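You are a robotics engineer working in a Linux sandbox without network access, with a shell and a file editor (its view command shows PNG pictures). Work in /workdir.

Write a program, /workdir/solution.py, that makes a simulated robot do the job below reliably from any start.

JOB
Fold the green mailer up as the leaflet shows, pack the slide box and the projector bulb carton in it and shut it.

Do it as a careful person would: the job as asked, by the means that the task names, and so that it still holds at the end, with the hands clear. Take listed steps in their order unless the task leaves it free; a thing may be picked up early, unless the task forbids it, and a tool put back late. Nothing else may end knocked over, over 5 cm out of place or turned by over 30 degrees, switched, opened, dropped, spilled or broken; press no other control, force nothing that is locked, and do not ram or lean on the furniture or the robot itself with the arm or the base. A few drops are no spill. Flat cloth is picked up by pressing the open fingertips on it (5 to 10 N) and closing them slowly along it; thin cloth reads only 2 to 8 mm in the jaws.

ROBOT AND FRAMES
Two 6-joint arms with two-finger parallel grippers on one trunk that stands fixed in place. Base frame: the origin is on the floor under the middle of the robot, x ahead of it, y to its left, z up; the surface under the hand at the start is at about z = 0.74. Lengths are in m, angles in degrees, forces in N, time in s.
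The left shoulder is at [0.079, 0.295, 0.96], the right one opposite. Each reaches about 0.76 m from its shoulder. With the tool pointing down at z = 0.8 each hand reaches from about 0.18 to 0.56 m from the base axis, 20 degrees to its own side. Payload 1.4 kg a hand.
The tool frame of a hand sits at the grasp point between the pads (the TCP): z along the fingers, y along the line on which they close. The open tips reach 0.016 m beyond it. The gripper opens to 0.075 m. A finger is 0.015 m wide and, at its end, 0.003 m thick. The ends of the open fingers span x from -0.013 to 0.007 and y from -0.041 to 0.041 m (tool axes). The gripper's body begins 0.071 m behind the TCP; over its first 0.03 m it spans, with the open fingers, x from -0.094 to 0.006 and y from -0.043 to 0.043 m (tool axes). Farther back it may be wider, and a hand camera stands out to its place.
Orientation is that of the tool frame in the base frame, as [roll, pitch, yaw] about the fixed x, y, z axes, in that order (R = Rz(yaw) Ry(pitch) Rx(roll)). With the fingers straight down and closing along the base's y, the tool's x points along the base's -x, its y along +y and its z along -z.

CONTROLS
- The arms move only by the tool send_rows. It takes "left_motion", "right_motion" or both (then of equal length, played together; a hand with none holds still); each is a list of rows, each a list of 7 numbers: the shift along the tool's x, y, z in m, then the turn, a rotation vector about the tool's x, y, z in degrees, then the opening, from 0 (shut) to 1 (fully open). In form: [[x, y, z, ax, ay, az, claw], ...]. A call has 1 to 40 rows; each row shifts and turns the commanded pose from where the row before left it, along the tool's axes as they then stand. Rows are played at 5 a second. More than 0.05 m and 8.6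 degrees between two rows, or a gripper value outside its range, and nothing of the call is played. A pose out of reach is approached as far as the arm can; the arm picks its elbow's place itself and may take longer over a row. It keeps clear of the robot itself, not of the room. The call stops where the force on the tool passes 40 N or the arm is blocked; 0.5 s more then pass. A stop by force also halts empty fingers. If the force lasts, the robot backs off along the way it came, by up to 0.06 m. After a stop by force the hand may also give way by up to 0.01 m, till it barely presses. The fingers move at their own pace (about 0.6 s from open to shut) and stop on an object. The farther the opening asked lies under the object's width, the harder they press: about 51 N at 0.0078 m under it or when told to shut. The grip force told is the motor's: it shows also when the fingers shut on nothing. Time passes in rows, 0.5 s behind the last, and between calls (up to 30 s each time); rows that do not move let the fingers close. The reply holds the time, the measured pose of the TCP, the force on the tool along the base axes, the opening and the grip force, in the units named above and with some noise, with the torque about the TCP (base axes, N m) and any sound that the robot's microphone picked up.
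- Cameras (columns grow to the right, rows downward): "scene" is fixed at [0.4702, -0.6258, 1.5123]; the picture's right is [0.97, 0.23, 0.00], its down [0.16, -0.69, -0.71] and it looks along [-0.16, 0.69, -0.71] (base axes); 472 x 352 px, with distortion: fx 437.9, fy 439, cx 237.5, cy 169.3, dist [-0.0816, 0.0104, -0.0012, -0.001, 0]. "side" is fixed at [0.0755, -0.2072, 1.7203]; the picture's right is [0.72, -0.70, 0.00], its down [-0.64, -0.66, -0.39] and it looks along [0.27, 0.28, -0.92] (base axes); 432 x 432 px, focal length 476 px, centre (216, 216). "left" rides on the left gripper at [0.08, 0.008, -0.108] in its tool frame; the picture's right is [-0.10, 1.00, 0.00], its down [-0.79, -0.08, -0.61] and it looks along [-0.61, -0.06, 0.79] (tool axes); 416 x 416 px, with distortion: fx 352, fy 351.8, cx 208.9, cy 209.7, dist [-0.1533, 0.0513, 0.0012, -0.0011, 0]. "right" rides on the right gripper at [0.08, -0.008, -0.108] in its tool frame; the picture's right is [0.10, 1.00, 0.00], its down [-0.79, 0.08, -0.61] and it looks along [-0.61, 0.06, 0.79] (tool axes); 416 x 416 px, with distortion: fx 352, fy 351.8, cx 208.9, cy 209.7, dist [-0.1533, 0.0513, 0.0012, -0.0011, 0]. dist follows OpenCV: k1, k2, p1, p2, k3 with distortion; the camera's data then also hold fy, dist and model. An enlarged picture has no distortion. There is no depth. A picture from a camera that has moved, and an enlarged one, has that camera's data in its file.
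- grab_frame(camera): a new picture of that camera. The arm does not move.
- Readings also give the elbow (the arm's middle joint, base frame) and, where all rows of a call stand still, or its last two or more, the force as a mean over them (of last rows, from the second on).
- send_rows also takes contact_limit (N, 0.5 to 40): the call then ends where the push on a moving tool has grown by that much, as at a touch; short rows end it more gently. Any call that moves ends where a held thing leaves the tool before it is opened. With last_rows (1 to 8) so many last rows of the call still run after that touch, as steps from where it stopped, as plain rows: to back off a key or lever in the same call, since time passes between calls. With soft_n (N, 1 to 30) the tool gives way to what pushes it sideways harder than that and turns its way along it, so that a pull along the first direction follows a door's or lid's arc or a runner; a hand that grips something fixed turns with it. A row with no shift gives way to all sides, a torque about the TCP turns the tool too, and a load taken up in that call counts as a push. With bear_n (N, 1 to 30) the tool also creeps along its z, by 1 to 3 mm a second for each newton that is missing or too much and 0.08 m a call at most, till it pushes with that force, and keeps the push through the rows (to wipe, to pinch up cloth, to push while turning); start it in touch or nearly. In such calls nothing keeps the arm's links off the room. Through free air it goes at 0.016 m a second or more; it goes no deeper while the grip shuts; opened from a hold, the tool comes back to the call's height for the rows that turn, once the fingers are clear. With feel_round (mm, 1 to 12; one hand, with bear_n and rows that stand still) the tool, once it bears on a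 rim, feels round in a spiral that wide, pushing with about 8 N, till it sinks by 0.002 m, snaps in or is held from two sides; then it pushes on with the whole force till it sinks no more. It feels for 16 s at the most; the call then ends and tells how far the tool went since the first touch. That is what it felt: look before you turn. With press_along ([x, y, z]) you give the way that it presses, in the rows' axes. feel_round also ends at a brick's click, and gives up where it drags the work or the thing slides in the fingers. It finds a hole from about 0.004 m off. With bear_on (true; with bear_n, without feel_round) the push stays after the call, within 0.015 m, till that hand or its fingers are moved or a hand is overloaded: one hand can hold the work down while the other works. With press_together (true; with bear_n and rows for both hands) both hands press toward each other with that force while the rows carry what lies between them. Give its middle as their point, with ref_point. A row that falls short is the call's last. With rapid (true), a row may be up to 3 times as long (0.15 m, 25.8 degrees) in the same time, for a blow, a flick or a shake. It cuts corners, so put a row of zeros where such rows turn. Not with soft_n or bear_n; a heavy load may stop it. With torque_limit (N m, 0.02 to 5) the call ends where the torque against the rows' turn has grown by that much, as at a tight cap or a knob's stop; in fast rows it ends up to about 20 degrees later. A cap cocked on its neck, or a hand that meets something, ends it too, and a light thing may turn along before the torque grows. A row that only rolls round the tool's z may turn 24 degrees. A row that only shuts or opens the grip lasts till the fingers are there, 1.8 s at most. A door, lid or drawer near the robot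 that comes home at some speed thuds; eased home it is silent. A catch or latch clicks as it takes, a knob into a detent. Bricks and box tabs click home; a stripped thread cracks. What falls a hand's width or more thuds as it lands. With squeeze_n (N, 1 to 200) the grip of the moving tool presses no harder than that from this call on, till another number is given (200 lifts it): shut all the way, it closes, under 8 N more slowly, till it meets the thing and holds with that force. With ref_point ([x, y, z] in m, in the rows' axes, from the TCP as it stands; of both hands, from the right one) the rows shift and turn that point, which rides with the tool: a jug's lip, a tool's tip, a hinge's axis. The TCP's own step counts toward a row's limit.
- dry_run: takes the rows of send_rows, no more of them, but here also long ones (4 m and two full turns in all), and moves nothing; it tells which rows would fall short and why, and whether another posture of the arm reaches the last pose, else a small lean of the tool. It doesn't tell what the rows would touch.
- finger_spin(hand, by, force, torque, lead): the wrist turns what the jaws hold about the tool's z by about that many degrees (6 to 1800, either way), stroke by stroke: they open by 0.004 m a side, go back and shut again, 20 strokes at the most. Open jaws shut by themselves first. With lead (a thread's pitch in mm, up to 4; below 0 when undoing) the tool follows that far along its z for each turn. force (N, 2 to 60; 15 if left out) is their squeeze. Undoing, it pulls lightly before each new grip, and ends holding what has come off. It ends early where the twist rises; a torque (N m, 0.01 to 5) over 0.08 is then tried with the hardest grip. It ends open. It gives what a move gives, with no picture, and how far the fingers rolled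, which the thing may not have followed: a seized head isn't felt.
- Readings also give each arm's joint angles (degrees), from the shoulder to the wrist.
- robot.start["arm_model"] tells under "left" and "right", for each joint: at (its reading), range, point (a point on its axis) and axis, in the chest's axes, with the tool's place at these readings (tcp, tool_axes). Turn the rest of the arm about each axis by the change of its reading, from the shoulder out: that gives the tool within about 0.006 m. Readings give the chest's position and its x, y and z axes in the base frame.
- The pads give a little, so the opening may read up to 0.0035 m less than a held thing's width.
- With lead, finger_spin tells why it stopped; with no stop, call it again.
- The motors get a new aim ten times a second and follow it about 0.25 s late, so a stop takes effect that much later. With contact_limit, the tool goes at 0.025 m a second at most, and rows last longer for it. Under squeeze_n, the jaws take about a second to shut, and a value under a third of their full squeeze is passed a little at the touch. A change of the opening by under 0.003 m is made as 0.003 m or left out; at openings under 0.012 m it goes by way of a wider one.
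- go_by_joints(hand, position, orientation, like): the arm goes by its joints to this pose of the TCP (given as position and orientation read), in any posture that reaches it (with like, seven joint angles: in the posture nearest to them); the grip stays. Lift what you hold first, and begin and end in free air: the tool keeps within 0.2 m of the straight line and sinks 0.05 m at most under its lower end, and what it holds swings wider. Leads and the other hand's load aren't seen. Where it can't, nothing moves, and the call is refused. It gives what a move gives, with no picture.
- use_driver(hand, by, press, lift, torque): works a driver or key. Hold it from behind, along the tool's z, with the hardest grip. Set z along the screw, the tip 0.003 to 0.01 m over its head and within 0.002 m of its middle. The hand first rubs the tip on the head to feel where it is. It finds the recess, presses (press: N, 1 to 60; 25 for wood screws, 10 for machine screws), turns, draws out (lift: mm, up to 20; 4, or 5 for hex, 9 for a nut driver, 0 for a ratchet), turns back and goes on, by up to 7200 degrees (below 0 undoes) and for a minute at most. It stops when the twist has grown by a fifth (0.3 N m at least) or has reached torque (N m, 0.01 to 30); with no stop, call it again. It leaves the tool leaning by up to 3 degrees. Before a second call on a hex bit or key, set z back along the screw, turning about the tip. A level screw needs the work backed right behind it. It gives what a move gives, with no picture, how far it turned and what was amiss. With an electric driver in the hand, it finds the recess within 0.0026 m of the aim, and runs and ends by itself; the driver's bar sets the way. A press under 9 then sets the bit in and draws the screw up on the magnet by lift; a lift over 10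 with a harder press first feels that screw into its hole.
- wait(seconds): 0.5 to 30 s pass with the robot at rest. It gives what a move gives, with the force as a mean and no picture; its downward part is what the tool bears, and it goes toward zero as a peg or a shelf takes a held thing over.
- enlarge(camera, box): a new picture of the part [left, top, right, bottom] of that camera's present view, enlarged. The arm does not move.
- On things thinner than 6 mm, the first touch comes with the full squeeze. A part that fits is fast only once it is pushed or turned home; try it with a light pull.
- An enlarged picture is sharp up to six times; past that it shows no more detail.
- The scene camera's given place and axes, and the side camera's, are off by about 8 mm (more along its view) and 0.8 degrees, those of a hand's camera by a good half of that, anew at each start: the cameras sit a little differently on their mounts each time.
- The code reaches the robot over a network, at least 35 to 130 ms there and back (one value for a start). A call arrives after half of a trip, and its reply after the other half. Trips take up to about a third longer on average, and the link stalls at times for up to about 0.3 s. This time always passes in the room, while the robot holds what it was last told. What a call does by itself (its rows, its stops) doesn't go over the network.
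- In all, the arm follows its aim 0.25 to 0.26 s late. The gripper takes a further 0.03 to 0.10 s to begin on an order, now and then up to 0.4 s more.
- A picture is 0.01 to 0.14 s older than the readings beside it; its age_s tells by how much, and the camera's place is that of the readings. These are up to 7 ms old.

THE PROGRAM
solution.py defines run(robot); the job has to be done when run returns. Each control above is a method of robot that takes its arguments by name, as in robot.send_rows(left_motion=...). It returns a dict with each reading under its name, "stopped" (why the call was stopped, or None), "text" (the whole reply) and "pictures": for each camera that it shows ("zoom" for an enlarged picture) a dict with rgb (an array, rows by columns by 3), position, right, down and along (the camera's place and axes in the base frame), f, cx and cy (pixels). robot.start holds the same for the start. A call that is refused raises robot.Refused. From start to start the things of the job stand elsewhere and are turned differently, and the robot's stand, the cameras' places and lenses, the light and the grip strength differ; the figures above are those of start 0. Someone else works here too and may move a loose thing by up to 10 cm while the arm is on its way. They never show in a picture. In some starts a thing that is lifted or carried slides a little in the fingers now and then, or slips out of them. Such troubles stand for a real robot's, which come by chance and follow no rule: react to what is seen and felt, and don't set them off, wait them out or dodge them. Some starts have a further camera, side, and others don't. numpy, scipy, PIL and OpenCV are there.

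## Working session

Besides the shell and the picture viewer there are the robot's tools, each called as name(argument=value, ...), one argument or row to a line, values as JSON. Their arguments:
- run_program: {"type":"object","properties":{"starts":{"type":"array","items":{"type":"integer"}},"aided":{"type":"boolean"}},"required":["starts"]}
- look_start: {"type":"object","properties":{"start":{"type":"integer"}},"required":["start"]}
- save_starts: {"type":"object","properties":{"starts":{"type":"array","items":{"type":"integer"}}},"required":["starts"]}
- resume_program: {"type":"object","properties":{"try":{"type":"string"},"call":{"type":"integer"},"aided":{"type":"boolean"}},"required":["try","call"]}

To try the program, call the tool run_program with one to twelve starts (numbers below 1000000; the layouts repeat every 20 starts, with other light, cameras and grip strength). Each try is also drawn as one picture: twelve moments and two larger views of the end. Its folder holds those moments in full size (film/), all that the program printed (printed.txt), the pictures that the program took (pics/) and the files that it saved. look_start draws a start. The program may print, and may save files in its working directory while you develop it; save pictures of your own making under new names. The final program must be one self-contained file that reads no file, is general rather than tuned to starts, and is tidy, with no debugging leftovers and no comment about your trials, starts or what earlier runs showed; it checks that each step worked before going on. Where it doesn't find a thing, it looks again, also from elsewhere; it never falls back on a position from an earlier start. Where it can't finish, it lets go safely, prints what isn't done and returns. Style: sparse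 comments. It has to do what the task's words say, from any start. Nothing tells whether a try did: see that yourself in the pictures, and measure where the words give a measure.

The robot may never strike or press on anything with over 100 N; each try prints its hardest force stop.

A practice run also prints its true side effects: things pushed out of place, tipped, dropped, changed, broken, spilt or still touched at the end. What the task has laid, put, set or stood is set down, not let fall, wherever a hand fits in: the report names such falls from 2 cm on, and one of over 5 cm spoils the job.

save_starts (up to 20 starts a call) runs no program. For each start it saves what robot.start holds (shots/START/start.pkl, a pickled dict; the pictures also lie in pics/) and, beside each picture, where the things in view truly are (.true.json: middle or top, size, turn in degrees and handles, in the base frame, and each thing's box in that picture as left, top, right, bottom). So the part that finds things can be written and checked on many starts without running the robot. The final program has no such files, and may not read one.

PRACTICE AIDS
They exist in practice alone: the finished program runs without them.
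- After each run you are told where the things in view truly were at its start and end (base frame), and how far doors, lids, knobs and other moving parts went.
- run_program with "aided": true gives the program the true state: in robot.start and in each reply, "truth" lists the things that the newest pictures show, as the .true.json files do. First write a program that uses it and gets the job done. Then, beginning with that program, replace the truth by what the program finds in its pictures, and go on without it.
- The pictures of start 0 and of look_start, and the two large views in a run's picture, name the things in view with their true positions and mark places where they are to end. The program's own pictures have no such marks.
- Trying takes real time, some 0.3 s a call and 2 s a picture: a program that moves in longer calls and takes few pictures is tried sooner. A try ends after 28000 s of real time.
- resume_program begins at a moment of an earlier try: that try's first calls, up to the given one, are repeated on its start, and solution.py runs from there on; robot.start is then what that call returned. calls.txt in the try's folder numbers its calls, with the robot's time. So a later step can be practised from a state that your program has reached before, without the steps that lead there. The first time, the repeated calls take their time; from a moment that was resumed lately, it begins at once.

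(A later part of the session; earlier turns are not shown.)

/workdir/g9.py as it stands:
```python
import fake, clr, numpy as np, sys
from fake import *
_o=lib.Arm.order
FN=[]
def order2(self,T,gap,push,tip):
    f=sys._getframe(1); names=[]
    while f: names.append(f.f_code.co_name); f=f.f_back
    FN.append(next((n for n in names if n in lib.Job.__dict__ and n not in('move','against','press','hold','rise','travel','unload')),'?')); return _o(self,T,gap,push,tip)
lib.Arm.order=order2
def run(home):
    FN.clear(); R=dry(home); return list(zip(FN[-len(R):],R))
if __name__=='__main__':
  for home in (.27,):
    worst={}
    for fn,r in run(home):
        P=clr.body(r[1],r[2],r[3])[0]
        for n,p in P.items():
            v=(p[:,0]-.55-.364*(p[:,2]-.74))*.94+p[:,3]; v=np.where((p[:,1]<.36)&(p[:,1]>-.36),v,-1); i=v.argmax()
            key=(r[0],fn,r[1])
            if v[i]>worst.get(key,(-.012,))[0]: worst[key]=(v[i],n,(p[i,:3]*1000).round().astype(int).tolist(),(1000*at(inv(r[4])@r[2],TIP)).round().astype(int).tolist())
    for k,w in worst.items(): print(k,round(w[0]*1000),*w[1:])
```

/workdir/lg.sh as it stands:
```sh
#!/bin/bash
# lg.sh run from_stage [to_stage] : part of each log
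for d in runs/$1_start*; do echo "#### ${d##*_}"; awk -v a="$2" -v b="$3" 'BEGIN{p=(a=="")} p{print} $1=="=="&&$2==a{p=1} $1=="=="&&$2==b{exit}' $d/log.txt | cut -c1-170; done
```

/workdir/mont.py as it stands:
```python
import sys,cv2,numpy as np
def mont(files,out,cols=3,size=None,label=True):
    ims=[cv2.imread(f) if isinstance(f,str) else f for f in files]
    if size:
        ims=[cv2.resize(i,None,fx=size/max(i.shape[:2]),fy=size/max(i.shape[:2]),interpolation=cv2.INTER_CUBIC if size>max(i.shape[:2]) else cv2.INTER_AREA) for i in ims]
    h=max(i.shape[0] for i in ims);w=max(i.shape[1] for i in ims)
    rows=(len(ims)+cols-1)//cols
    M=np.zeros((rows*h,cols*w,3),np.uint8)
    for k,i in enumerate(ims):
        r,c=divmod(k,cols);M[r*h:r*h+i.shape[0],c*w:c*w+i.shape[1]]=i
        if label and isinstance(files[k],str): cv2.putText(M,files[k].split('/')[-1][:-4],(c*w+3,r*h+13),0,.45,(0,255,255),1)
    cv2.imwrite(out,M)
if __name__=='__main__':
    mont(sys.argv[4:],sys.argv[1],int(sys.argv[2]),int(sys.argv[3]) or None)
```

View /workdir/v/a.png

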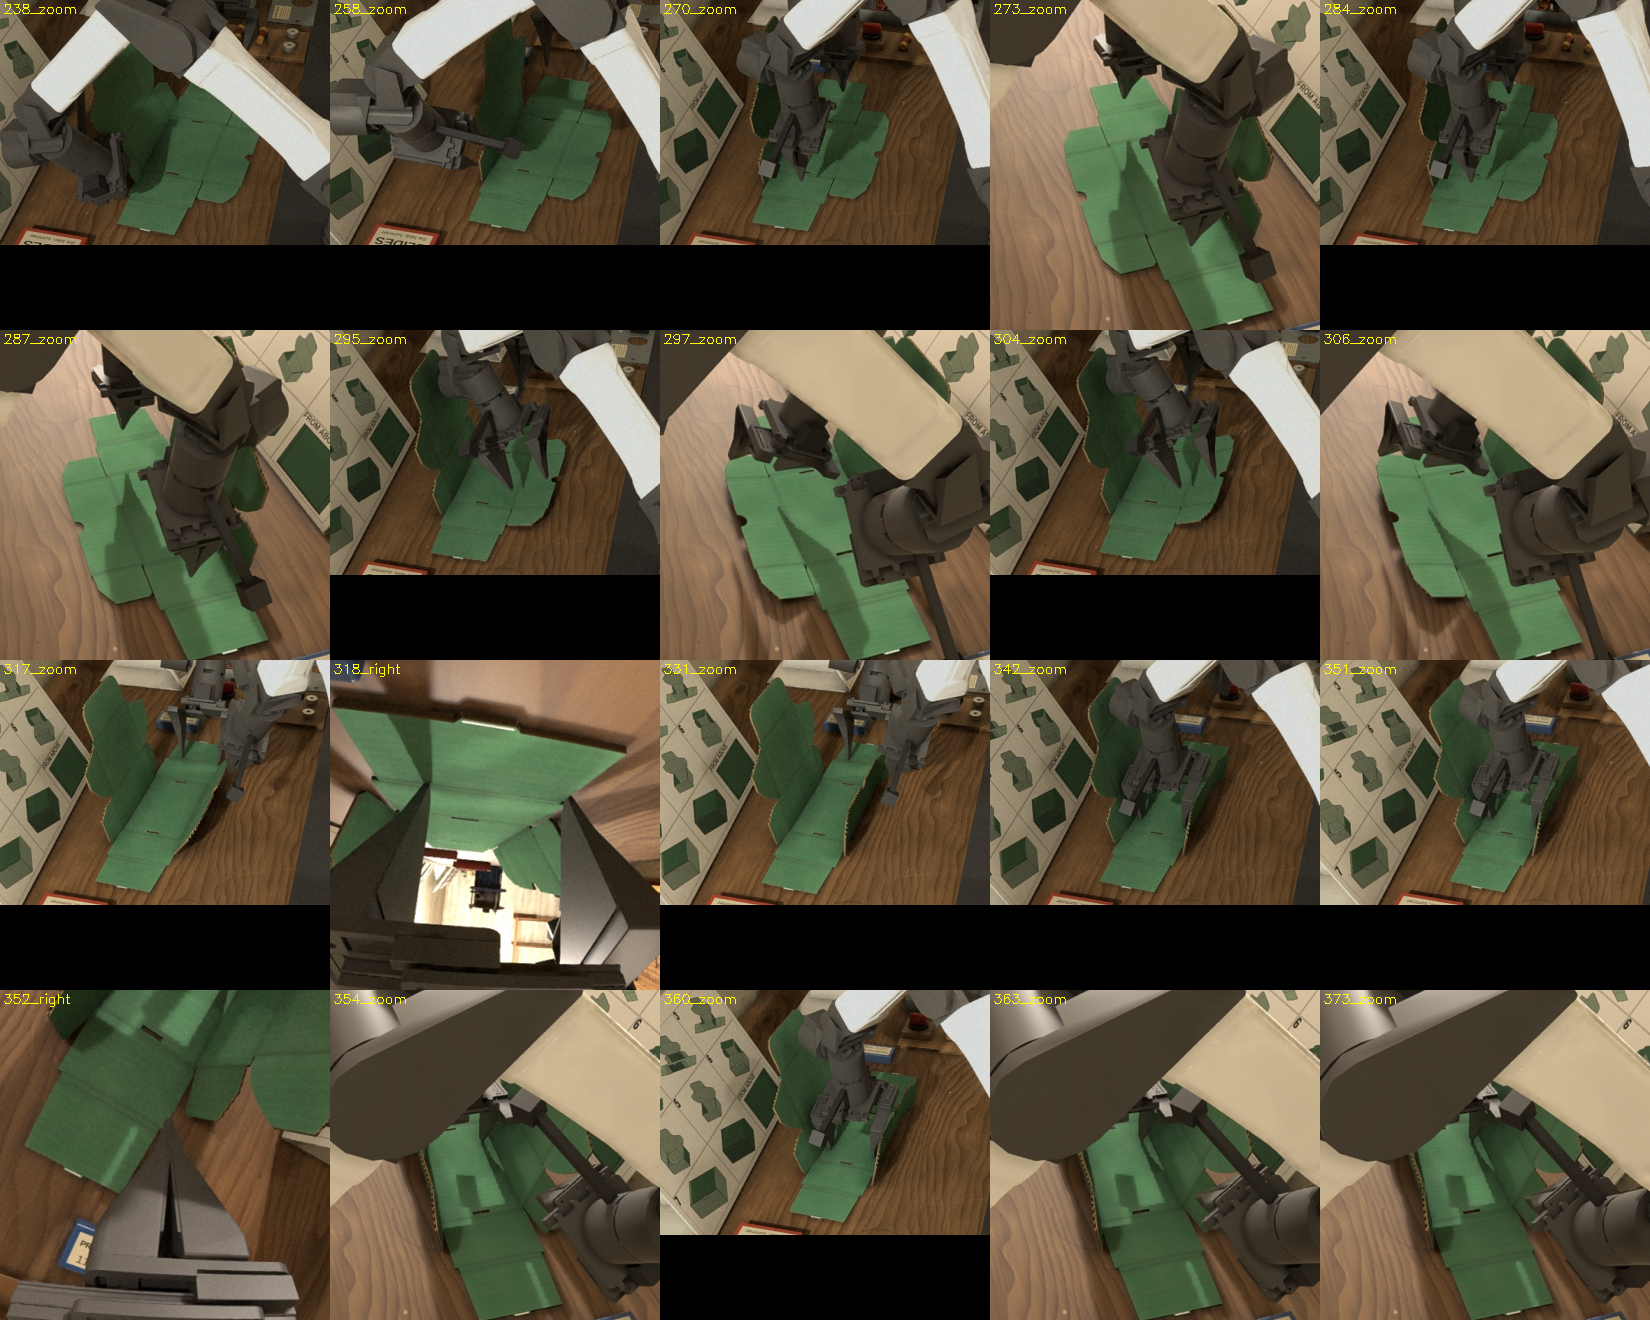

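View /workdir/v/b.png

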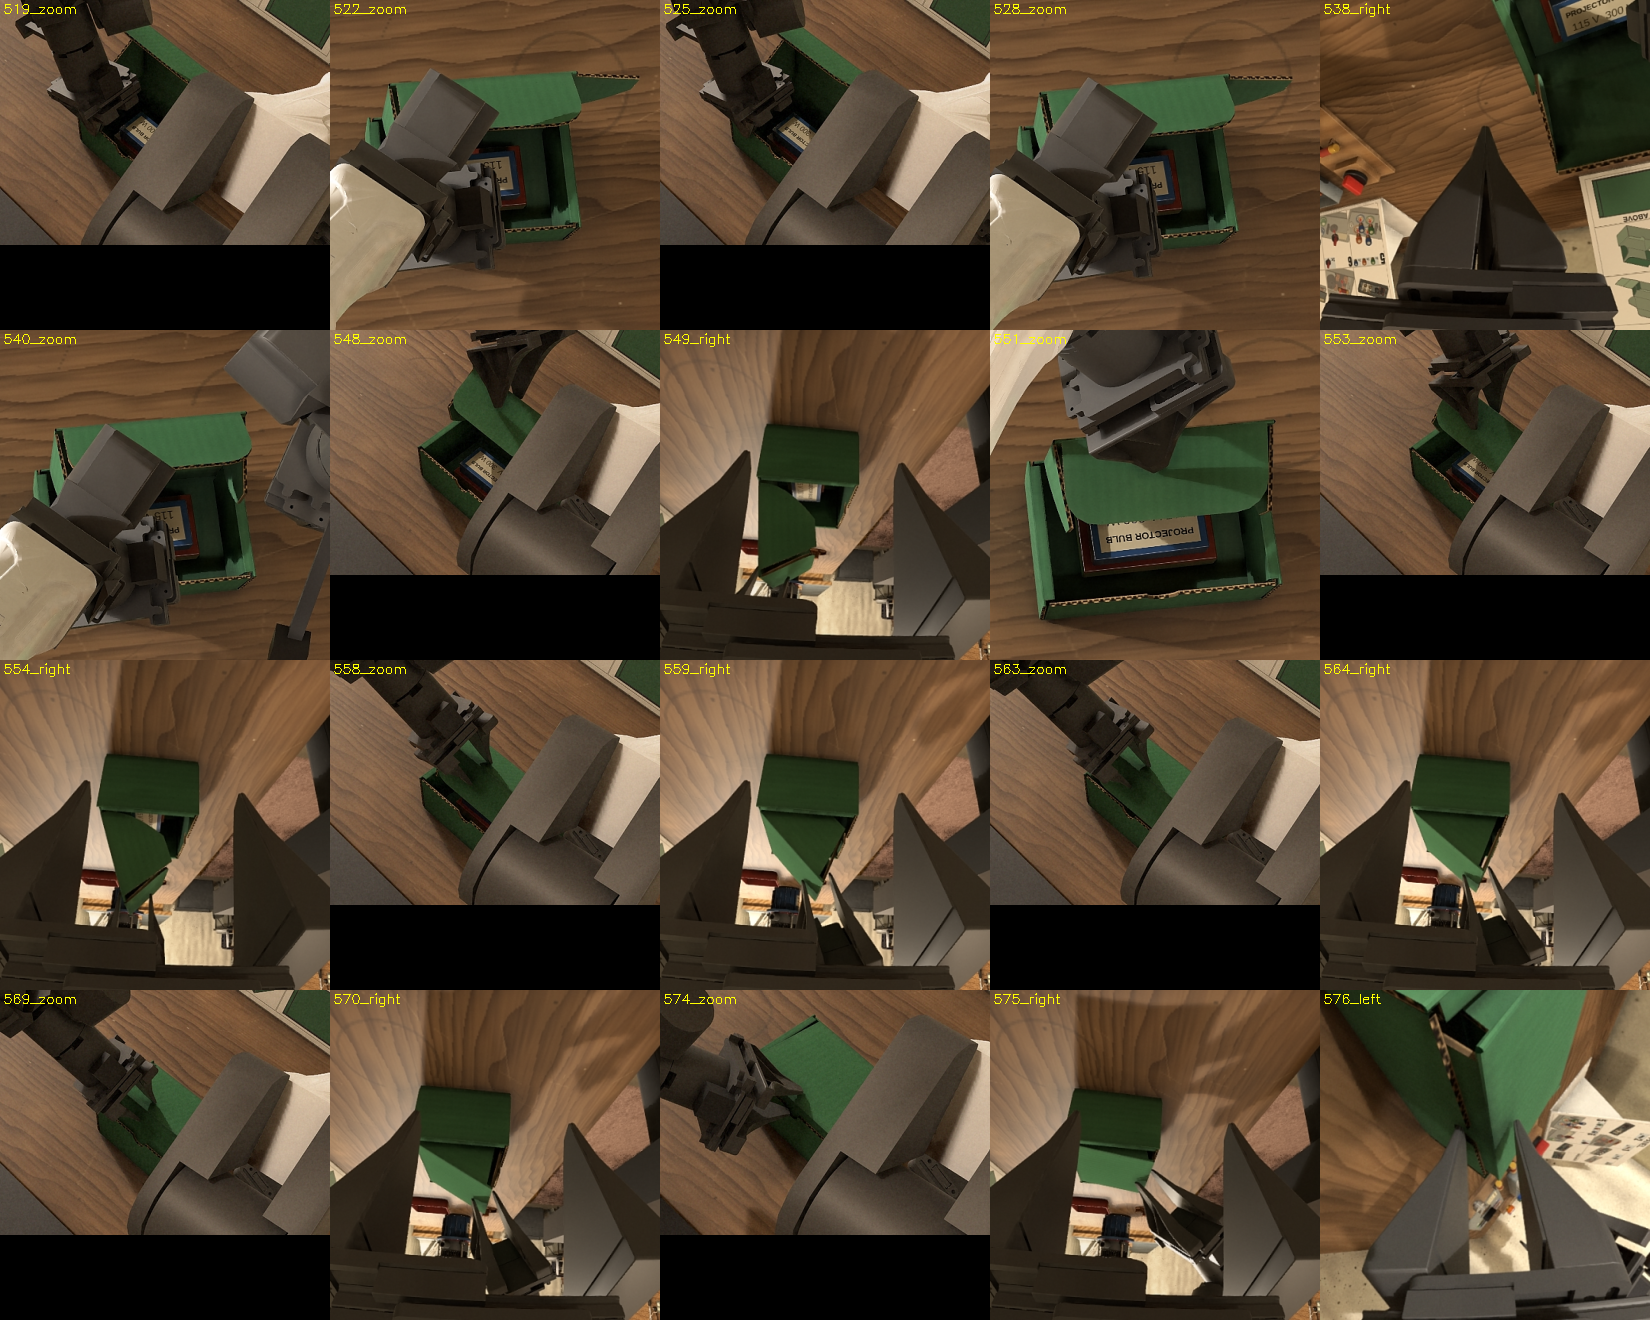

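```bash
cd /workdir; P=runs/141_start215/pics; python3 mont.py v/b.png 4 416 $P/{564_right,565_left,566_zoom,570_right,571_left,572_zoom,575_right,576_left,577_zoom,588_zoom,589_zoom}.png runs/141_start215/film/11*.png; ls $P | tail -12; tail -52 runs/141_start215/calls.txt | awk '{printf "%s:%s:%s  ", $1,$2,substr($4,1,4)} END{print ""}'; grep -h survey runs/142_start21[57]/log.txt; ./lg.sh 142 lid_flaps close | sed -n '/start215/,/start216/p'
```

```text
574_zoom.json
574_zoom.png
575_right.json
575_right.png
576_left.json
576_left.png
577_zoom.json
577_zoom.png
588_zoom.json
588_zoom.png
589_zoom.json
589_zoom.png
490:718.5:grab  491:718.6:grab  492:718.7:enla  493:722.5:send  494:723.8:send  495:725.4:send  496:729.1:send  497:731.9:send  498:734.9:send  499:736.5:send  500:736.5:enla  501:736.6:grab  502:736.7:grab  503:736.8:enla  504:741.4:send  505:741.5:enla  506:741.6:grab  507:741.7:grab  508:745.8:send  509:745.9:enla  510:746.0:grab  511:746.0:grab  512:748.3:send  513:749.7:send  514:749.8:enla  515:749.8:grab  516:750.0:grab  517:750.1:enla  518:753.3:send  519:754.7:send  520:754.8:enla  521:754.9:grab  522:755.2:grab  523:755.3:enla  524:759.9:send  525:760.0:enla  526:760.1:grab  527:760.2:grab  528:760.3:enla  529:770.3:send  530:771.3:wait  531:772.7:send  532:774.1:send  533:776.8:send  534:777.6:send  535:778.6:wait  536:780.0:send  537:781.4:send  538:783.3:send  539:783.4:enla  540:783.5:enla  541:785.9:send  
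survey [12, 12] 28 chi 0.57 0.84 [6 2 0] [-0 0 -0 -2 -0 -2] [-1 0 -0 -3 -3 -2]
== survey 62 t=78
survey [12, 11] 27 chi 0.49 0.74 [-12 6 0] [-0 0 1 2 0 -0] [0 0 -1 2 0 -3]
== survey 62 t=78
#### start215
engaged l [37 4 149] e [0 3 1] g41.8 
lid 5 118 l [33 4 145] e [-2 2 2] g34.2 
 @493 lay_lid [372 -2] 1   li=10 tu=114 Rin=93/96
lid 25 118 l [7 4 134] e [-1 -0 1] g34.2 
 @497 lay_lid [371 -2] 1   li=25 tu=115 Rin=93?
lid 45 118 l [-14 4 114] e [-3 0 -1] g34.5 
 @501 lay_lid [372 1] 1   li=50/45 tu=111/115
STOP in row 4 (left hand): the held thing left the tool; the commanded pose i move<lay_lid<shut<insist l [-19 5 109] F[1 -3 3] q[44 10 132 -2 76 -46]
lid 45 125 l [-12 4 113] e [-5 -0 -3] g30.4 
 @505 lay_lid [375 2] 1   li=51 tu=117
laid l [-25 4 88] e [-6 5 -10] g29.8 
 @509 lay_lid [383 7] -0   li=77 tu=93/104
 @512 shut [379 13] -0   li=87 tu=93 Rin=93/96
lid l [-68 3 66] e [-4 4 -1] g74.8 
drift
 @522 shut [375 12] 0   li=89?
drift
== close 525 t=763
#### start216
```

View /workdir/v/b.png

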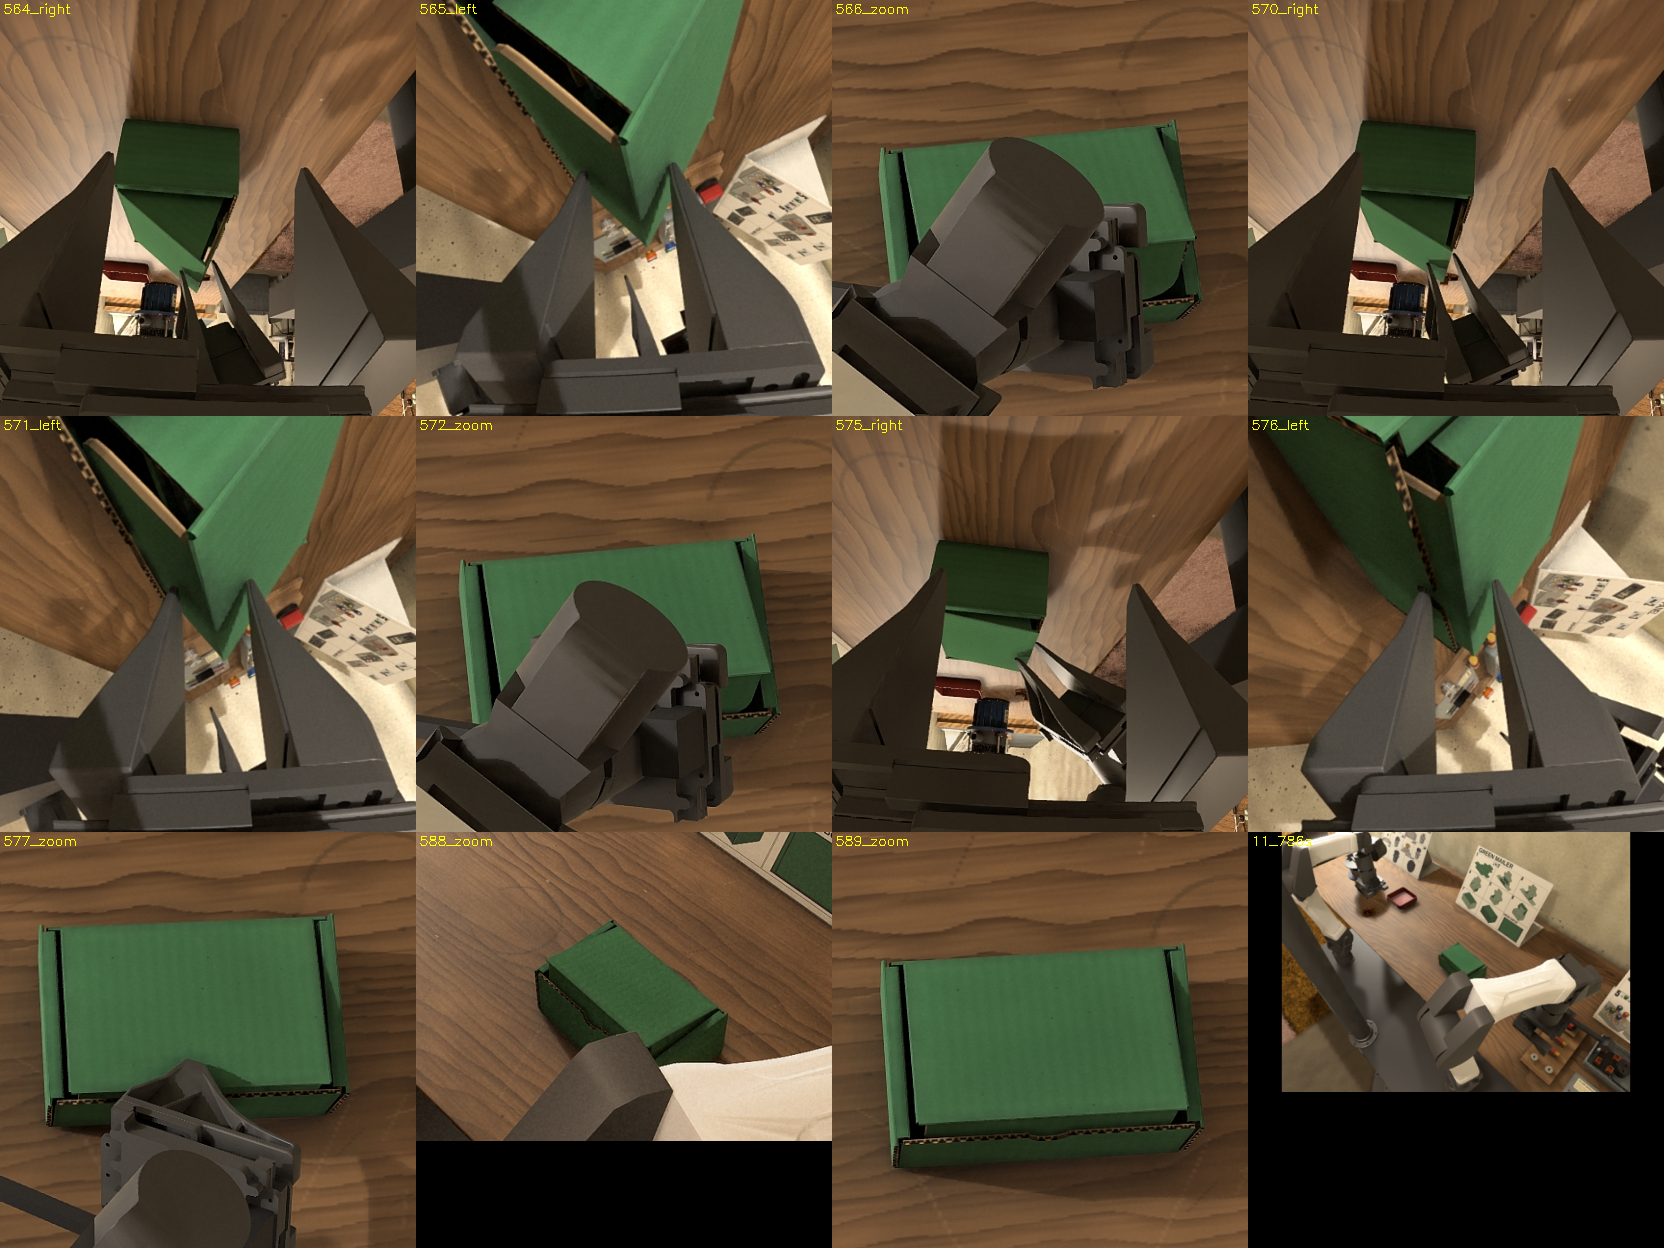

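```bash
cd /workdir; sed -n 270,345p runs/141_start217/calls.txt | awk '{printf "%s:%s:%s  ", $1,$2,substr($4,1,4)} END{print ""}'; ./lg.sh 142 back_wall ears | sed -n '/start217/,$p'; cat g10.py; cat clr.py | head -60; grep -h '^survey' runs/13[125]_start*/log.txt runs/14[02]_start*/log.txt | awk '{print $8,$9,$10}' | tr '\n' ' '
```

```text
270:381.7:send  271:382.8:send  272:384.2:send  273:387.1:send  274:388.7:send  275:393.6:send  276:408.1:wait  277:409.9:send  278:409.9:enla  279:410.0:grab  280:410.1:grab  281:412.2:send  282:414.0:send  283:415.2:send  284:416.4:send  285:417.8:send  286:418.9:send  287:420.5:send  288:424.5:send  289:439.1:wait  290:440.6:send  291:440.7:enla  292:440.8:grab  293:440.9:grab  294:442.9:send  295:444.9:send  296:448.1:send  297:449.0:send  298:451.6:send  299:452.9:send  300:454.1:send  301:455.4:send  302:455.5:enla  303:455.6:grab  304:455.7:grab  305:458.4:send  306:459.9:send  307:464.8:send  308:467.3:wait  309:470.9:send  310:471.0:enla  311:471.1:grab  312:471.2:grab  313:471.2:enla  314:475.2:send  315:476.7:send  316:481.6:send  317:484.1:wait  318:487.7:send  319:487.8:enla  320:487.9:grab  321:488.0:grab  322:488.1:enla  323:491.9:send  324:493.6:send  325:498.5:send  326:501.0:wait  327:504.6:send  328:504.7:enla  329:504.8:grab  330:504.9:grab  331:504.9:enla  332:508.2:send  333:509.5:send  334:510.9:send  335:514.0:send  336:514.8:send  337:516.3:send  338:517.7:send  339:522.7:send  
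#### start217
lag [5 -0][-4 1 8] [16 1][-5 0 9]
lag [-3 0][-5 -0 7] [4 2][-5 -1 10]
 @242 slide [399 -4] -0   ba=81
lag [-4 4][3 -3 6] [-3 -4][3 1 6]
lag [-2 2][4 -3 6] [-2 -4][3 2 8]
 @254 slide [390 -0] 0   
pry1 l [-81 66 2] e [-2 -5 -2] g67.7 
pry2 l [-76 66 19] e [-2 -1 -4] g61.2 
 @263 pry_front [391 0] 0   fr=11 ba=73
pry1 l [-79 66 2] e [-2 -4 -2] g65.2 
pry2 l [-75 66 19] e [-2 -1 -4] g60.1 
STOP in row 2 (left hand): the held thing left the tool; the commanded pose i move<pry<pry_front<insist l [-82 67 24] F[1 -0 1] q[40 58 71 73 71 -54]
drift
 @274 pry_front [393 0] -1   fr=19
fold l [-6 -70 26] e [-13 2 2] g0.0 
 @285 over_front [402 1] -2   fr=84
== front_wall 287 t=416
drift
 @298 step [401 0] -2   Rbaea=-0?
ear r [47 -49 19] e [5 -2 -1] g0.0 
 @307 ear [400 -1] -2   ba=64 Rbaea=96
ear r [-47 -49 19] e [-0 -3 -4] g0.0 
 @315 ear [400 -1] -2   fr=71 Rfrea=98
 @325 step [401 1] -3   
ear l [47 49 19] e [4 2 -1] g0.0 
 @334 ear [400 1] -3   ba=64 Lbaea=97
ear l [-47 49 19] e [-2 1 -3] g0.0 
 @342 ear [400 2] -3   fr=71 Lfrea=99
== ears 344 t=517
from g9 import *
def check(R,stages):
    worst={}
    for fn,r in R:
        if r[0] not in stages: continue
        P=clr.body(r[1],r[2],r[3])[0]; key=(r[0],fn,r[1][0]); w=worst.setdefault(key,[(-1,),(1,),99,0])
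        for n,p in P.items():
            v=(p[:,0]-.55-.364*(p[:,2]-.74))*.94+p[:,3]; v=np.where(np.abs(p[:,1])<.36,v,-1)
            w[0]=max(w[0],(v.max(),n))
            d=np.maximum(np.array([-1,-1,.80])-p[:,:3],p[:,:3]-[.16,1,.89]); w[1]=min(w[1],((np.linalg.norm(np.maximum(d,0),axis=1)-p[:,3]).min(),n))
        w[2]=min(w[2],r[6]); w[3]=max(w[3],r[7])
    for k,w in worst.items():
        if w[0][0]>-.01 or w[1][0]<.025 or w[2]<8: print(' ',*k,f'leaf {w[0][0]*1000:.0f} {w[0][1]} plate {w[1][0]*1000:.0f} {w[1][1]} spare {w[2]:.0f} lean {w[3]:.0f}')
if __name__=='__main__':
  for x in map(float,sys.argv[1:]):
    print(x)
    check(run(.27),('front_wall','ears','left_wall','right_wall','pack','lid_flaps','close'))
import pickle
for f in ('base','model','arms'): exec(open(f'/workdir/src/{f}.py').read())
from scipy.spatial.distance import cdist
st=pickle.load(open('/workdir/shots/18/start.pkl','rb'))
K={s:Kin(st['arm_model'][s],np.array(st['chest position'])) for s in SIDES}
def line(a,b,r,step=8):
    a,b=np.array(a,float),np.array(b,float); n=max(2,int(np.linalg.norm(b-a)/step)+1)
    return np.c_[np.linspace(a,b,n),np.full(n,r)]
import functools
@functools.lru_cache(None)
def hand(gap,sign):
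    P={}; f=[]; t0=[]
    for z,x0 in ((15,-5),(10,-11),(4,-17),(-3,-24),(-11,-32),(-20,-41),(-30,-52),(-40,-66),(-52,-96)):
        r=(2.5+.28*(16-z))/2
        for s in (1,-1): (t0 if z>5 else f).append(line([6-r,s*(gap/2+r),z],[x0+r,s*(gap/2+r),z],r))
    P['tip']=np.vstack(t0); P['finger']=np.vstack(f)
    w=max(44,gap/2+27)
    P['rail']=np.vstack([line([-91,y,z],[-1,y,z],7,10) for y in np.linspace(-37,37,7) for z in (-67,-81)]+[line([-91,s*(w-5),-65],[-1,s*(w-5),-65],5,10) for s in (1,-1)])
    P['box']=line([-85,-5,-97],[-85,5,-97],12)
    P['cyl']=line([-44,0,-100],[-44,0,-170],29,15)
    P['cam']=np.vstack([line([-15,0,-122],[80,8*sign,-122],6),line([88,8*sign,-121],[88,8*sign,-121],18)])
    return {k:v/1000 for k,v in P.items()}
def body(s,T,gap):
    k=K[s]; q,m=k.solve(T); F,p,a=k.chain(q)
    P={n:np.c_[at(T,v[:,:3]),v[:,3]] for n,v in hand(round(gap*1000),1 if s=='left' else -1).items()}
    w=at(T,[-.044,0,-.166])
    P['m5']=line(w*1e3,(w+a[4]*.042)*1e3,30,15)/1e3
    P['j4']=line(p[3]*1e3,p[4]*1e3,32,15)/1e3
    P['fore']=line(p[2]*1e3,p[3]*1e3,32,15)/1e3
    return P,q,m
def poly_d(Q,O):
    A,B=O,np.roll(O,-1,0); E=B-A; D=Q[:,None]-A
    t=np.clip((D*E).sum(2)/(E*E).sum(1),0,1); d=np.linalg.norm(D-t[...,None]*E,axis=2).min(1)
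    c=((A[:,1]>Q[:,1:])!=(B[:,1]>Q[:,1:]))&(Q[:,:1]<A[:,0]+(Q[:,1:]-A[:,1])*E[:,0]/np.where(E[:,1]==0,1e-12,E[:,1]))
    return np.where(c.sum(1)%2,0,d)
def dists(P,frame,ang):
    out={}; names=list(P); S=np.vstack([P[n] for n in names]); idx=np.cumsum([0]+[len(P[n]) for n in names[:-1]])
    def put(k,d):
        for n,v in zip(names,np.minimum.reduceat(d-S[:,3],idx)): out[n,k]=v*1000
    for k,T in panel_poses(frame,ang).items():
        if abs(T[2,2]-1)<1e-6 and T[2,3]<.742: continue
        Q=at(inv(T),S[:,:3]); put(k,np.hypot(poly_d(Q[:,:2],PANELS[k][3]),Q[:,2])-HALF)
    put('table',S[:,2]-.743)
    d=np.maximum(np.array([-1,-1,.80])-S[:,:3],S[:,:3]-[.16,1,.89]); put('plate',np.linalg.norm(np.maximum(d,0),axis=1)+np.minimum(d.max(1),0))
    return out
def report(tag,frame,ang,hands,below=12,skip=('tip',)):
    B={}; s=tag
    for side,(T,gap) in hands.items():
        P,q,m=body(side,T,gap); B[side]=P; d=dists(P,frame,ang)
        s+=f" | {side[0]} q{q.round().astype(int).tolist()} sp{m:.0f} "+" ".join(f"{a}/{b.replace('left ','L').replace('right ','R')}:{v:.0f}" for (a,b),v in sorted(d.items(),key=lambda kv:kv[1]) if v<below and a not in skip)
    if len(B)==2:
        d={(i,j):(cdist(a[:,:3],b[:,:3])-a[:,3:]-b[:,3]).min()*1000 for i,a in B['left'].items() for j,b in B['right'].items()}
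        k=min(d,key=d.get); s+=f" | LR {k[0]}/{k[1]}:{d[k]:.0f}"
    print(s)
[7 -5 -1] [-0 -1 -0] [6 4 1] [4 -2 0] [-1 3 -0] [2 -6 -2] [-6 -3 0] [-10 -4 -1] [3 -1 -0] [4 -2 0] [1 -1 -0] [3 -0 -0] [1 -0 -1] [-2 -1 -0] [-4 -3 -0] [-2 -2 -0] [-8 -3 -0] [-10 5 0] [1 -1 -0] [-7 -3 0] [-3 -3 -0] [0 0 0] [-11 6 1] [-2 4 1] [9 -5 -1] [-11 -4 -1] [3 -2 -1] [-1 3 0] [9 -6 -1] [-0 0 -1] [6 -3 -1] [-6 -4 0] [-3 -4 0] [-10 -4 -0] [-2 -1 -0] [-10 -2 0] [1 1 -0] [2 0 0] [6 3 0] [-2 5 1] [2 -0 -0] [-3 -4 -1] [6 2 0] [3 -4 0] [-12 6 0] 
```

```bash
cd /workdir; cat g9.py; for f in runs/13[25]_start* runs/14[02]_start*; do echo -n "${f##*/}: "; grep -h 'pry_front\|over_front\|@[0-9]* step\|@[0-9]* ear' $f/log.txt | awk '{gsub(/\[/,"",$3); printf "%s%s ", substr($2,1,1), $3}'; grep -h over_front $f/log.txt | grep -o 'fr=[0-9]*' | tr '\n' ' '; echo; done; time python3 g10.py 0.39
```

```text
import fake, clr, numpy as np, sys
from fake import *
_o=lib.Arm.order
FN=[]
def order2(self,T,gap,push,tip):
    f=sys._getframe(1); names=[]
    while f: names.append(f.f_code.co_name); f=f.f_back
    FN.append(next((n for n in names if n in lib.Job.__dict__ and n not in('move','against','press','hold','rise','travel','unload')),'?')); return _o(self,T,gap,push,tip)
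lib.Arm.order=order2
def run(home):
    FN.clear(); R=dry(home); return list(zip(FN[-len(R):],R))
if __name__=='__main__':
  for home in (.27,):
    worst={}
    for fn,r in run(home):
        P=clr.body(r[1],r[2],r[3])[0]
        for n,p in P.items():
            v=(p[:,0]-.55-.364*(p[:,2]-.74))*.94+p[:,3]; v=np.where((p[:,1]<.36)&(p[:,1]>-.36),v,-1); i=v.argmax()
            key=(r[0],fn,r[1])
            if v[i]>worst.get(key,(-.012,))[0]: worst[key]=(v[i],n,(p[i,:3]*1000).round().astype(int).tolist(),(1000*at(inv(r[4])@r[2],TIP)).round().astype(int).tolist())
    for k,w in worst.items(): print(k,round(w[0]*1000),*w[1:])
132_start10: s304 p390 p392 p393 o399 s399 e399 e399 s400 e400 e400 fr=86 
132_start16: s301 p389 p388 o391 s390 e389 e390 s390 e390 e390 fr=86 
132_start20: s281 p387 p391 p394 o396 s396 e395 e396 s396 e397 e396 fr=86 
132_start22: s306 p390 p389 irow p388 o391 s391 e391 e391 s391 e391 e391 fr=88 
132_start23: s302 p392 p393 o395 s395 e395 e395 s396 e396 e396 fr=87 
132_start25: s305 p386 p389 p389 o398 s398 e397 e398 s398 e398 e398 fr=85 
132_start27: s268 p388 p390 o392 s392 e391 e392 s392 e392 e392 fr=87 
132_start28: 
132_start32: s308 p389 p389 o391 s392 e391 e391 s391 e392 e392 fr=86 
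132_start37: s275 p392 p393 o408 o409 s386 e386 e387 s387 e386 e387 fr=60 fr=88 
135_start20: s281 p388 p390 o398 s398 e398 e398 s399 e398 e399 fr=85 
135_start26: s267 p389 p389 o403 o405 s403 e403 e403 s404 e403 e404 fr=53 fr=88 
135_start28: s290 p388 p388 o391 s390 e390 e390 s391 e391 e391 fr=85 
135_start34: s305 p395 p394 o397 s397 e397 e397 s397 e397 e397 fr=85 
135_start37: s274 p388 p389 o406 o407 s387 e387 e387 s388 e388 e388 fr=61 fr=88 
135_start39: s268 p388 p387 o391 o391 s391 e390 e391 s391 e391 e391 fr=59 fr=89 
135_start41: s305 irow p388 p390 p396 o400 s400 e399 e399 s399 e399 e400 fr=90 
135_start49: s306 p388 p387 o390 s390 e390 e390 s390 e390 e390 fr=87 
135_start53: s308 p389 p391 irow p393 o395 s395 e394 e394 s395 e395 e395 fr=87 
135_start58: s306 p389 p387 o392 s392 e390 e391 s392 e393 e392 fr=87 
140_start61: s308 p389 p388 o392 s392 e391 e392 s391 e391 e392 fr=88 
140_start63: s303 p390 p389 o390 s390 e390 e390 s390 e390 e391 fr=88 
140_start64: s304 p388 p386 o389 s389 e388 e388 s388 e388 e388 fr=86 
140_start66: s269 p388 p389 irow p393 o396 s394 e394 e394 s396 e396 e396 fr=86 
140_start68: s291 p390 p388 o397 s397 e397 e397 s398 e398 e398 fr=84 
140_start69: s307 p394 p394 o396 s396 e395 e395 s396 e396 e396 fr=86 
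140_start71: s307 p384 p382 o383 s387 e383 e383 s384 e384 e384 fr=86 
140_start72: s304 p391 p389 o393 s394 e393 e394 s394 e394 e394 fr=87 
140_start73: s309 p390 p391 o393 s392 e392 e392 s392 e392 e392 fr=86 
140_start74: s305 p390 p387 o390 s389 e389 e389 s389 e389 e389 fr=85 
140_start75: 
140_start78: s307 p390 p392 o394 s393 e392 e393 s393 e394 e394 fr=85 
142_start202: s303 p391 p388 o391 s392 e390 e391 s390 e391 e391 fr=86 
142_start205: s305 s304 p387 p388 o391 s390 e388 e389 s390 e389 e390 fr=85 
142_start215: s306 irow p389 p388 o390 s390 e390 e390 s391 e391 e391 fr=85 
142_start216: s302 p387 irow p385 o388 s388 e388 e388 s389 e388 e388 fr=89 
142_start217: s274 p391 irow p393 o402 s401 e400 e400 s401 e400 e400 fr=84 
0.39
  front_wall over_front l leaf -156 j4 plate 18 m5 spare 6 lean 0
  ears ear r leaf 4 rail plate 53 m5 spare 10 lean 0
  ears ear l leaf 5 rail plate 64 cam spare 10 lean 0
  lid_flaps pinch_lid r leaf -116 rail plate 136 rail spare 7 lean 0
  lid_flaps overfold l leaf -40 m5 plate 71 cam spare 2 lean 3
  lid_flaps overfold r leaf -41 j4 plate 71 cam spare 2 lean 3
  lid_flaps let_go r leaf -116 rail plate 191 m5 spare 7 lean 0
  close lay_lid l leaf -111 m5 plate 60 rail spare 3 lean 3
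real	0m5.302s
user	0m5.376s
sys	0m0.072s
```

```bash
cd /workdir; awk '/== ears/{p=1} p' runs/142_start216/log.txt | cut -c1-170; echo; awk '/== ears/{p=1} /== right_wall/{exit} p' runs/142_start205/log.txt | cut -c1-170; cat k1.py; cat sv.py
```

```text
== ears 286 t=454
pinched r [-66 -48 42] e [1 -5 -2] g2.6 
 @294 pinch_front [388 4] 1   fr=87
 @300 bring [370 -3] -0   
 @308 prop_back [370 -4] -0   ba=84
 @316 raise_flap [370 -5] 0   Lou=6 Lto=5 Lin=5
 @322 raise_flap [369 -5] 0   Lou=90 Lto=70 Lin=12
 @331 sweep_in [371 -6] 0   Lto=86
in r [-10 26 40] e [-1 -9 -6] g0.0 
in r [-10 45 18] e [-2 -4 -5] g0.0 
in r [-10 64 11] e [-1 1 -1] g0.0 
in r [-10 72 11] e [1 2 2] g0.0 
in r [-10 72 11] e [0 4 3] g0.0 
in r [-10 72 11] e [-1 4 2] g0.0 
in r [-10 72 5] e [3 4 6] g0.0 
in r [-10 72 5] e [5 3 3] g0.0 
 @343 clamp [371 -14] -2   fr=85 ba=81 Lfrea=96/87 Lou=90/54 Lto=81/38 Lin=95/8
 @350 prop_back [373 -11] 3   ba=84 Lou=90/51 Lto=81/38 Lin=95/8
seat 6 0 l [-12 78 69] e [-0 10 -3] g4.0 
seat 10 0 l [-12 78 69] e [1 10 -3] g4.0 
seat 14 0 l [-12 78 69] e [2 10 -3] g4.0 
seat 18 0 l [-12 78 69] e [2 11 -3] g4.0 
seat 18 0 l [-12 78 69] e [2 12 -3] g4.2 
 @363 latch [374 -11] 3   Lfrea=96/92 Lou=90/52 Lto=81/57 Lin=95/11
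STOP in row 8 (left hand): the force on the tool passed its limit at 40 N (th move<latch<side_wall<left_wall l [3 95 63] F[2 -0 0] q[19 18 146 -29 62 20]
STOP in row 5 (left hand): the force on the tool passed its limit at 40 N (th move<latch<side_wall<left_wall l [8 94 61] F[-1 1 1] q[20 19 145 -30 64 21] r [3 72 15] F[1 
Drawing back, as a move ended early (stopped in row 5 (left hand): the force on the tool passed its limit at 40 N (the readings are from after the stop); the commanded po
drift
drift
 @376 locate [380 -4] 1 E[1 30 -0] s0.4 fr=83? Lfrea=96? Lou=70? Lto=81? Lin=95? Rbaea=98?
 @377 side_wall [381 -33] 1   ba=79? Lou=43? Lto=21? Lin=45?
pinched r [-58 -48 44] e [0 1 -1] g2.9 
 @385 pinch_front [381 -34] 1   fr=87 Lfrea=96/83 Lto=21/64 Lin=45/2 Rbaea=98/93
 @391 bring [363 3] 0   Lto=21/64 Lin=45/2
 @399 raise_flap [364 0] 0   Lou=43/40 Lto=21/64 Lin=45/2
 @405 raise_flap [363 -1] -0   Lfrea=96/88 Lbaea=95/101 Lou=72 Lto=60/92 Lin=45/8
Drawing back, as the left flap has not come up.
 @414 locate [377 16] -0 E[-2 52 -1] s0.2 ba=84? Lfrea=96? Lbaea=95? Lou=18? Lto=60? Lin=45/-2 Rbaea=98?
 @419 locate [380 -36] 1   fr=81? ba=78? Lou=7? Lin=45/-2
 @420 side_wall [380 -36] 1   Lou=10? Lto=0? Lin=34/-2
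pinched r [-59 -48 43] e [-0 2 -0] g2.9 
 @428 pinch_front [380 -36] 0   fr=86 Lfrea=96/88 Lto=-0/28 Lin=34/-2 Rbaea=98/93
 @434 bring [364 2] -0   Lto=-0/28 Lin=34/-2
 @442 raise_flap [364 0] 0   Lou=8/13 Lto=5/28 Lin=34/-2
 @448 raise_flap [364 -2] -0   Lou=22 Lto=16/43 Lin=34/2
Drawing back, as the left flap has not come up.
 @457 locate [380 -27] 0 E[0 12 -1] s0.5 fr=80? Lfrea=96? Lou=1? Lto=16? Lin=34/-2 Rbaea=98?
 @458 side_wall [380 -38] 0   Lou=8? Lto=7? Lin=23/-2
pinched r [-60 -48 43] e [-1 2 1] g2.6 
 @466 pinch_front [380 -39] 0   fr=87 Lfrea=96/88 Lto=7/26 Lin=23/-2 Rbaea=98/93
 @472 bring [367 1] 0   Lto=7/26 Lin=23/-2
 @480 prop_back [366 1] 1   ba=84 Lou=8/11 Lto=7/31 Lin=23/-0
 @488 raise_flap [366 -0] 0   Lou=12 Lto=7/31 Lin=23/-0
 @494 raise_flap [366 -2] 0   Lou=21 Lto=24/40 Lin=23/2
Drawing back, as the left flap has not come up.
 @503 locate [379 -7] 1 E[0 33 -1] s0.3 fr=79? ba=86? Lfrea=96? Lou=20? Lto=24? Lin=23/-2 Rbaea=98?
 @508 locate [380 -39] 0   ba=82? Lou=0? Lin=23/-2
TROUBLE the left wall does not stay rolled

== ears 300 t=495
pinched r [-68 -48 41] e [2 -3 -1] g2.7 
 @308 pinch_front [389 -1] -1   fr=89
 @314 bring [367 -2] -0   
 @322 prop_back [367 -2] 0   ba=84
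 @330 raise_flap [368 -1] -0   Lou=7 Lto=5 Lin=5
 @335 raise_flap [367 -2] -0   Lou=91 Lto=73 Lin=12
 @344 sweep_in [369 -4] -0   fr=86 Lto=85
in r [-10 26 40] e [4 -0 1] g0.0 
in r [-10 45 18] e [1 2 1] g0.0 
in r [-10 64 11] e [1 -6 -2] g0.0 
in r [-10 72 11] e [3 -3 0] g0.0 
in r [-10 72 11] e [1 0 2] g0.0 
in r [-10 72 11] e [0 0 2] g0.0 
in r [-10 72 5] e [-1 1 1] g0.0 
in r [-10 72 5] e [1 2 1] g0.0 
 @356 clamp [371 -7] 1   Lfrea=98/89 Lbaea=96/89 Lto=81/78 Lin=95/102
 @363 prop_back [370 -7] 1   ba=89
pressed l [-12 78 68] e [-4 -2 2] g3.6 
out r [-12 10 80] e [-0 -1 -1] g0.0 
 @374 latch [371 -7] 2   fr=89? Lou=90 Lto=86/82 Lin=93/97
== left_wall 375 t=583
pinched l [-53 48 44] e [-5 -0 -1] g2.7 
 @383 pinch_front [367 -10] 1   
 @391 raise_flap [367 -8] 1   Rfrea=100? Rou=5 Rto=5 Rin=5
 @396 raise_flap [367 -7] 1   Rfrea=100/97 Rou=91 Rto=73 Rin=12
 @403 sweep_in [368 -5] 2   Rto=84/86 Rin=12/9
in l [-10 -26 40] e [-2 -2 2] g0.0 
in l [-10 -45 18] e [-4 -5 2] g0.0 
in l [-10 -64 11] e [-3 2 -1] g0.0 
in l [-10 -72 11] e [-1 4 -0] g0.0 
in l [-10 -72 11] e [-6 -4 4] g0.0 
in l [-10 -72 11] e [-6 -4 3] g0.0 
in l [-10 -72 5] e [-5 -4 2] g0.0 
in l [-10 -72 5] e [-2 -5 2] g0.0 
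 @414 clamp [365 -6] 4   Lto=86? Rfrea=100/90 Rbaea=98/90 Rto=81 Rin=95/100
pressed r [-12 -78 68] e [3 -1 1] g4.3 
out l [-12 -10 80] e [-5 -1 0] g0.0 
 @424 latch [364 -4] 4   Lto=86/82 Rou=90 Rto=86/90 Rin=93/89
import glob,re,sys,numpy as np
R={'l':[],'r':[]}
for f in sorted(sum([glob.glob(f'runs/{p}_start*/log.txt') for p in sys.argv[1:]],[])):
    L=open(f).read().splitlines()
    for i,l in enumerate(L):
        if ' sweep_in ' in l:
            x=[re.match(r'in (\w) \[(.*?)\] e \[(.*?)\]',m) for m in L[i+1:i+4]]
            if all(x):
                sg=1 if x[0][1]=='r' else -1
                P=[(np.array(m[2].split(),float)+np.array(m[3].split(),float))*[1,sg,1] for m in x]
                R[x[0][1]].append((f[5:-8],[np.hypot(p[1]-76.3,p[2]-65) for p in P],[np.degrees(np.arctan2(65-p[2],76.3-p[1])) for p in P],[p[0] for p in P]))
for s in R:
    r=np.array([x[1] for x in R[s]]); a=np.array([x[2] for x in R[s]]); u=np.array([x[3] for x in R[s]])
    print(s,len(r),'r',r.mean(0).round(1),r.std(0).round(1),r.max(0).round(0),'ang',a.mean(0).round(0),a.std(0).round(1),'u',u.mean(0).round(0),u.std(0).round(1))
    print([(x[0],round(x[1][0])) for x in R[s] if x[1][0]>60])
from lib import *
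# sv.py [-p] see pkl ... : the views of these looks, with the estimate drawn in
ims=[]; plain='-p' in sys.argv
for f in [a for a in sys.argv[1:] if a.endswith('pkl')]:
    A,before,doubt,frame,angle,truth,G=pickle.load(open(f,'rb'))
    for a in A:
        v=View(*a); only=[x for x in sys.argv[1:] if x in('left','right','scene','side')]
        if only and v.name not in only: continue
        im=cv2.resize(v.rgb[:,:,::-1].clip(0,255).astype(np.uint8),None,fx=2,fy=2) if plain else overlay(v,frame,angle)
        cv2.putText(im,f[-7:-4]+v.name,(5,30),0,1,(0,255,255),2); ims.append(im)
mont(ims,'v/a.png',min(4,len(ims)) if len(ims)>4 else min(len(ims),2) if len(ims)==4 else len(ims),380 if len(ims)>4 else 500)
```

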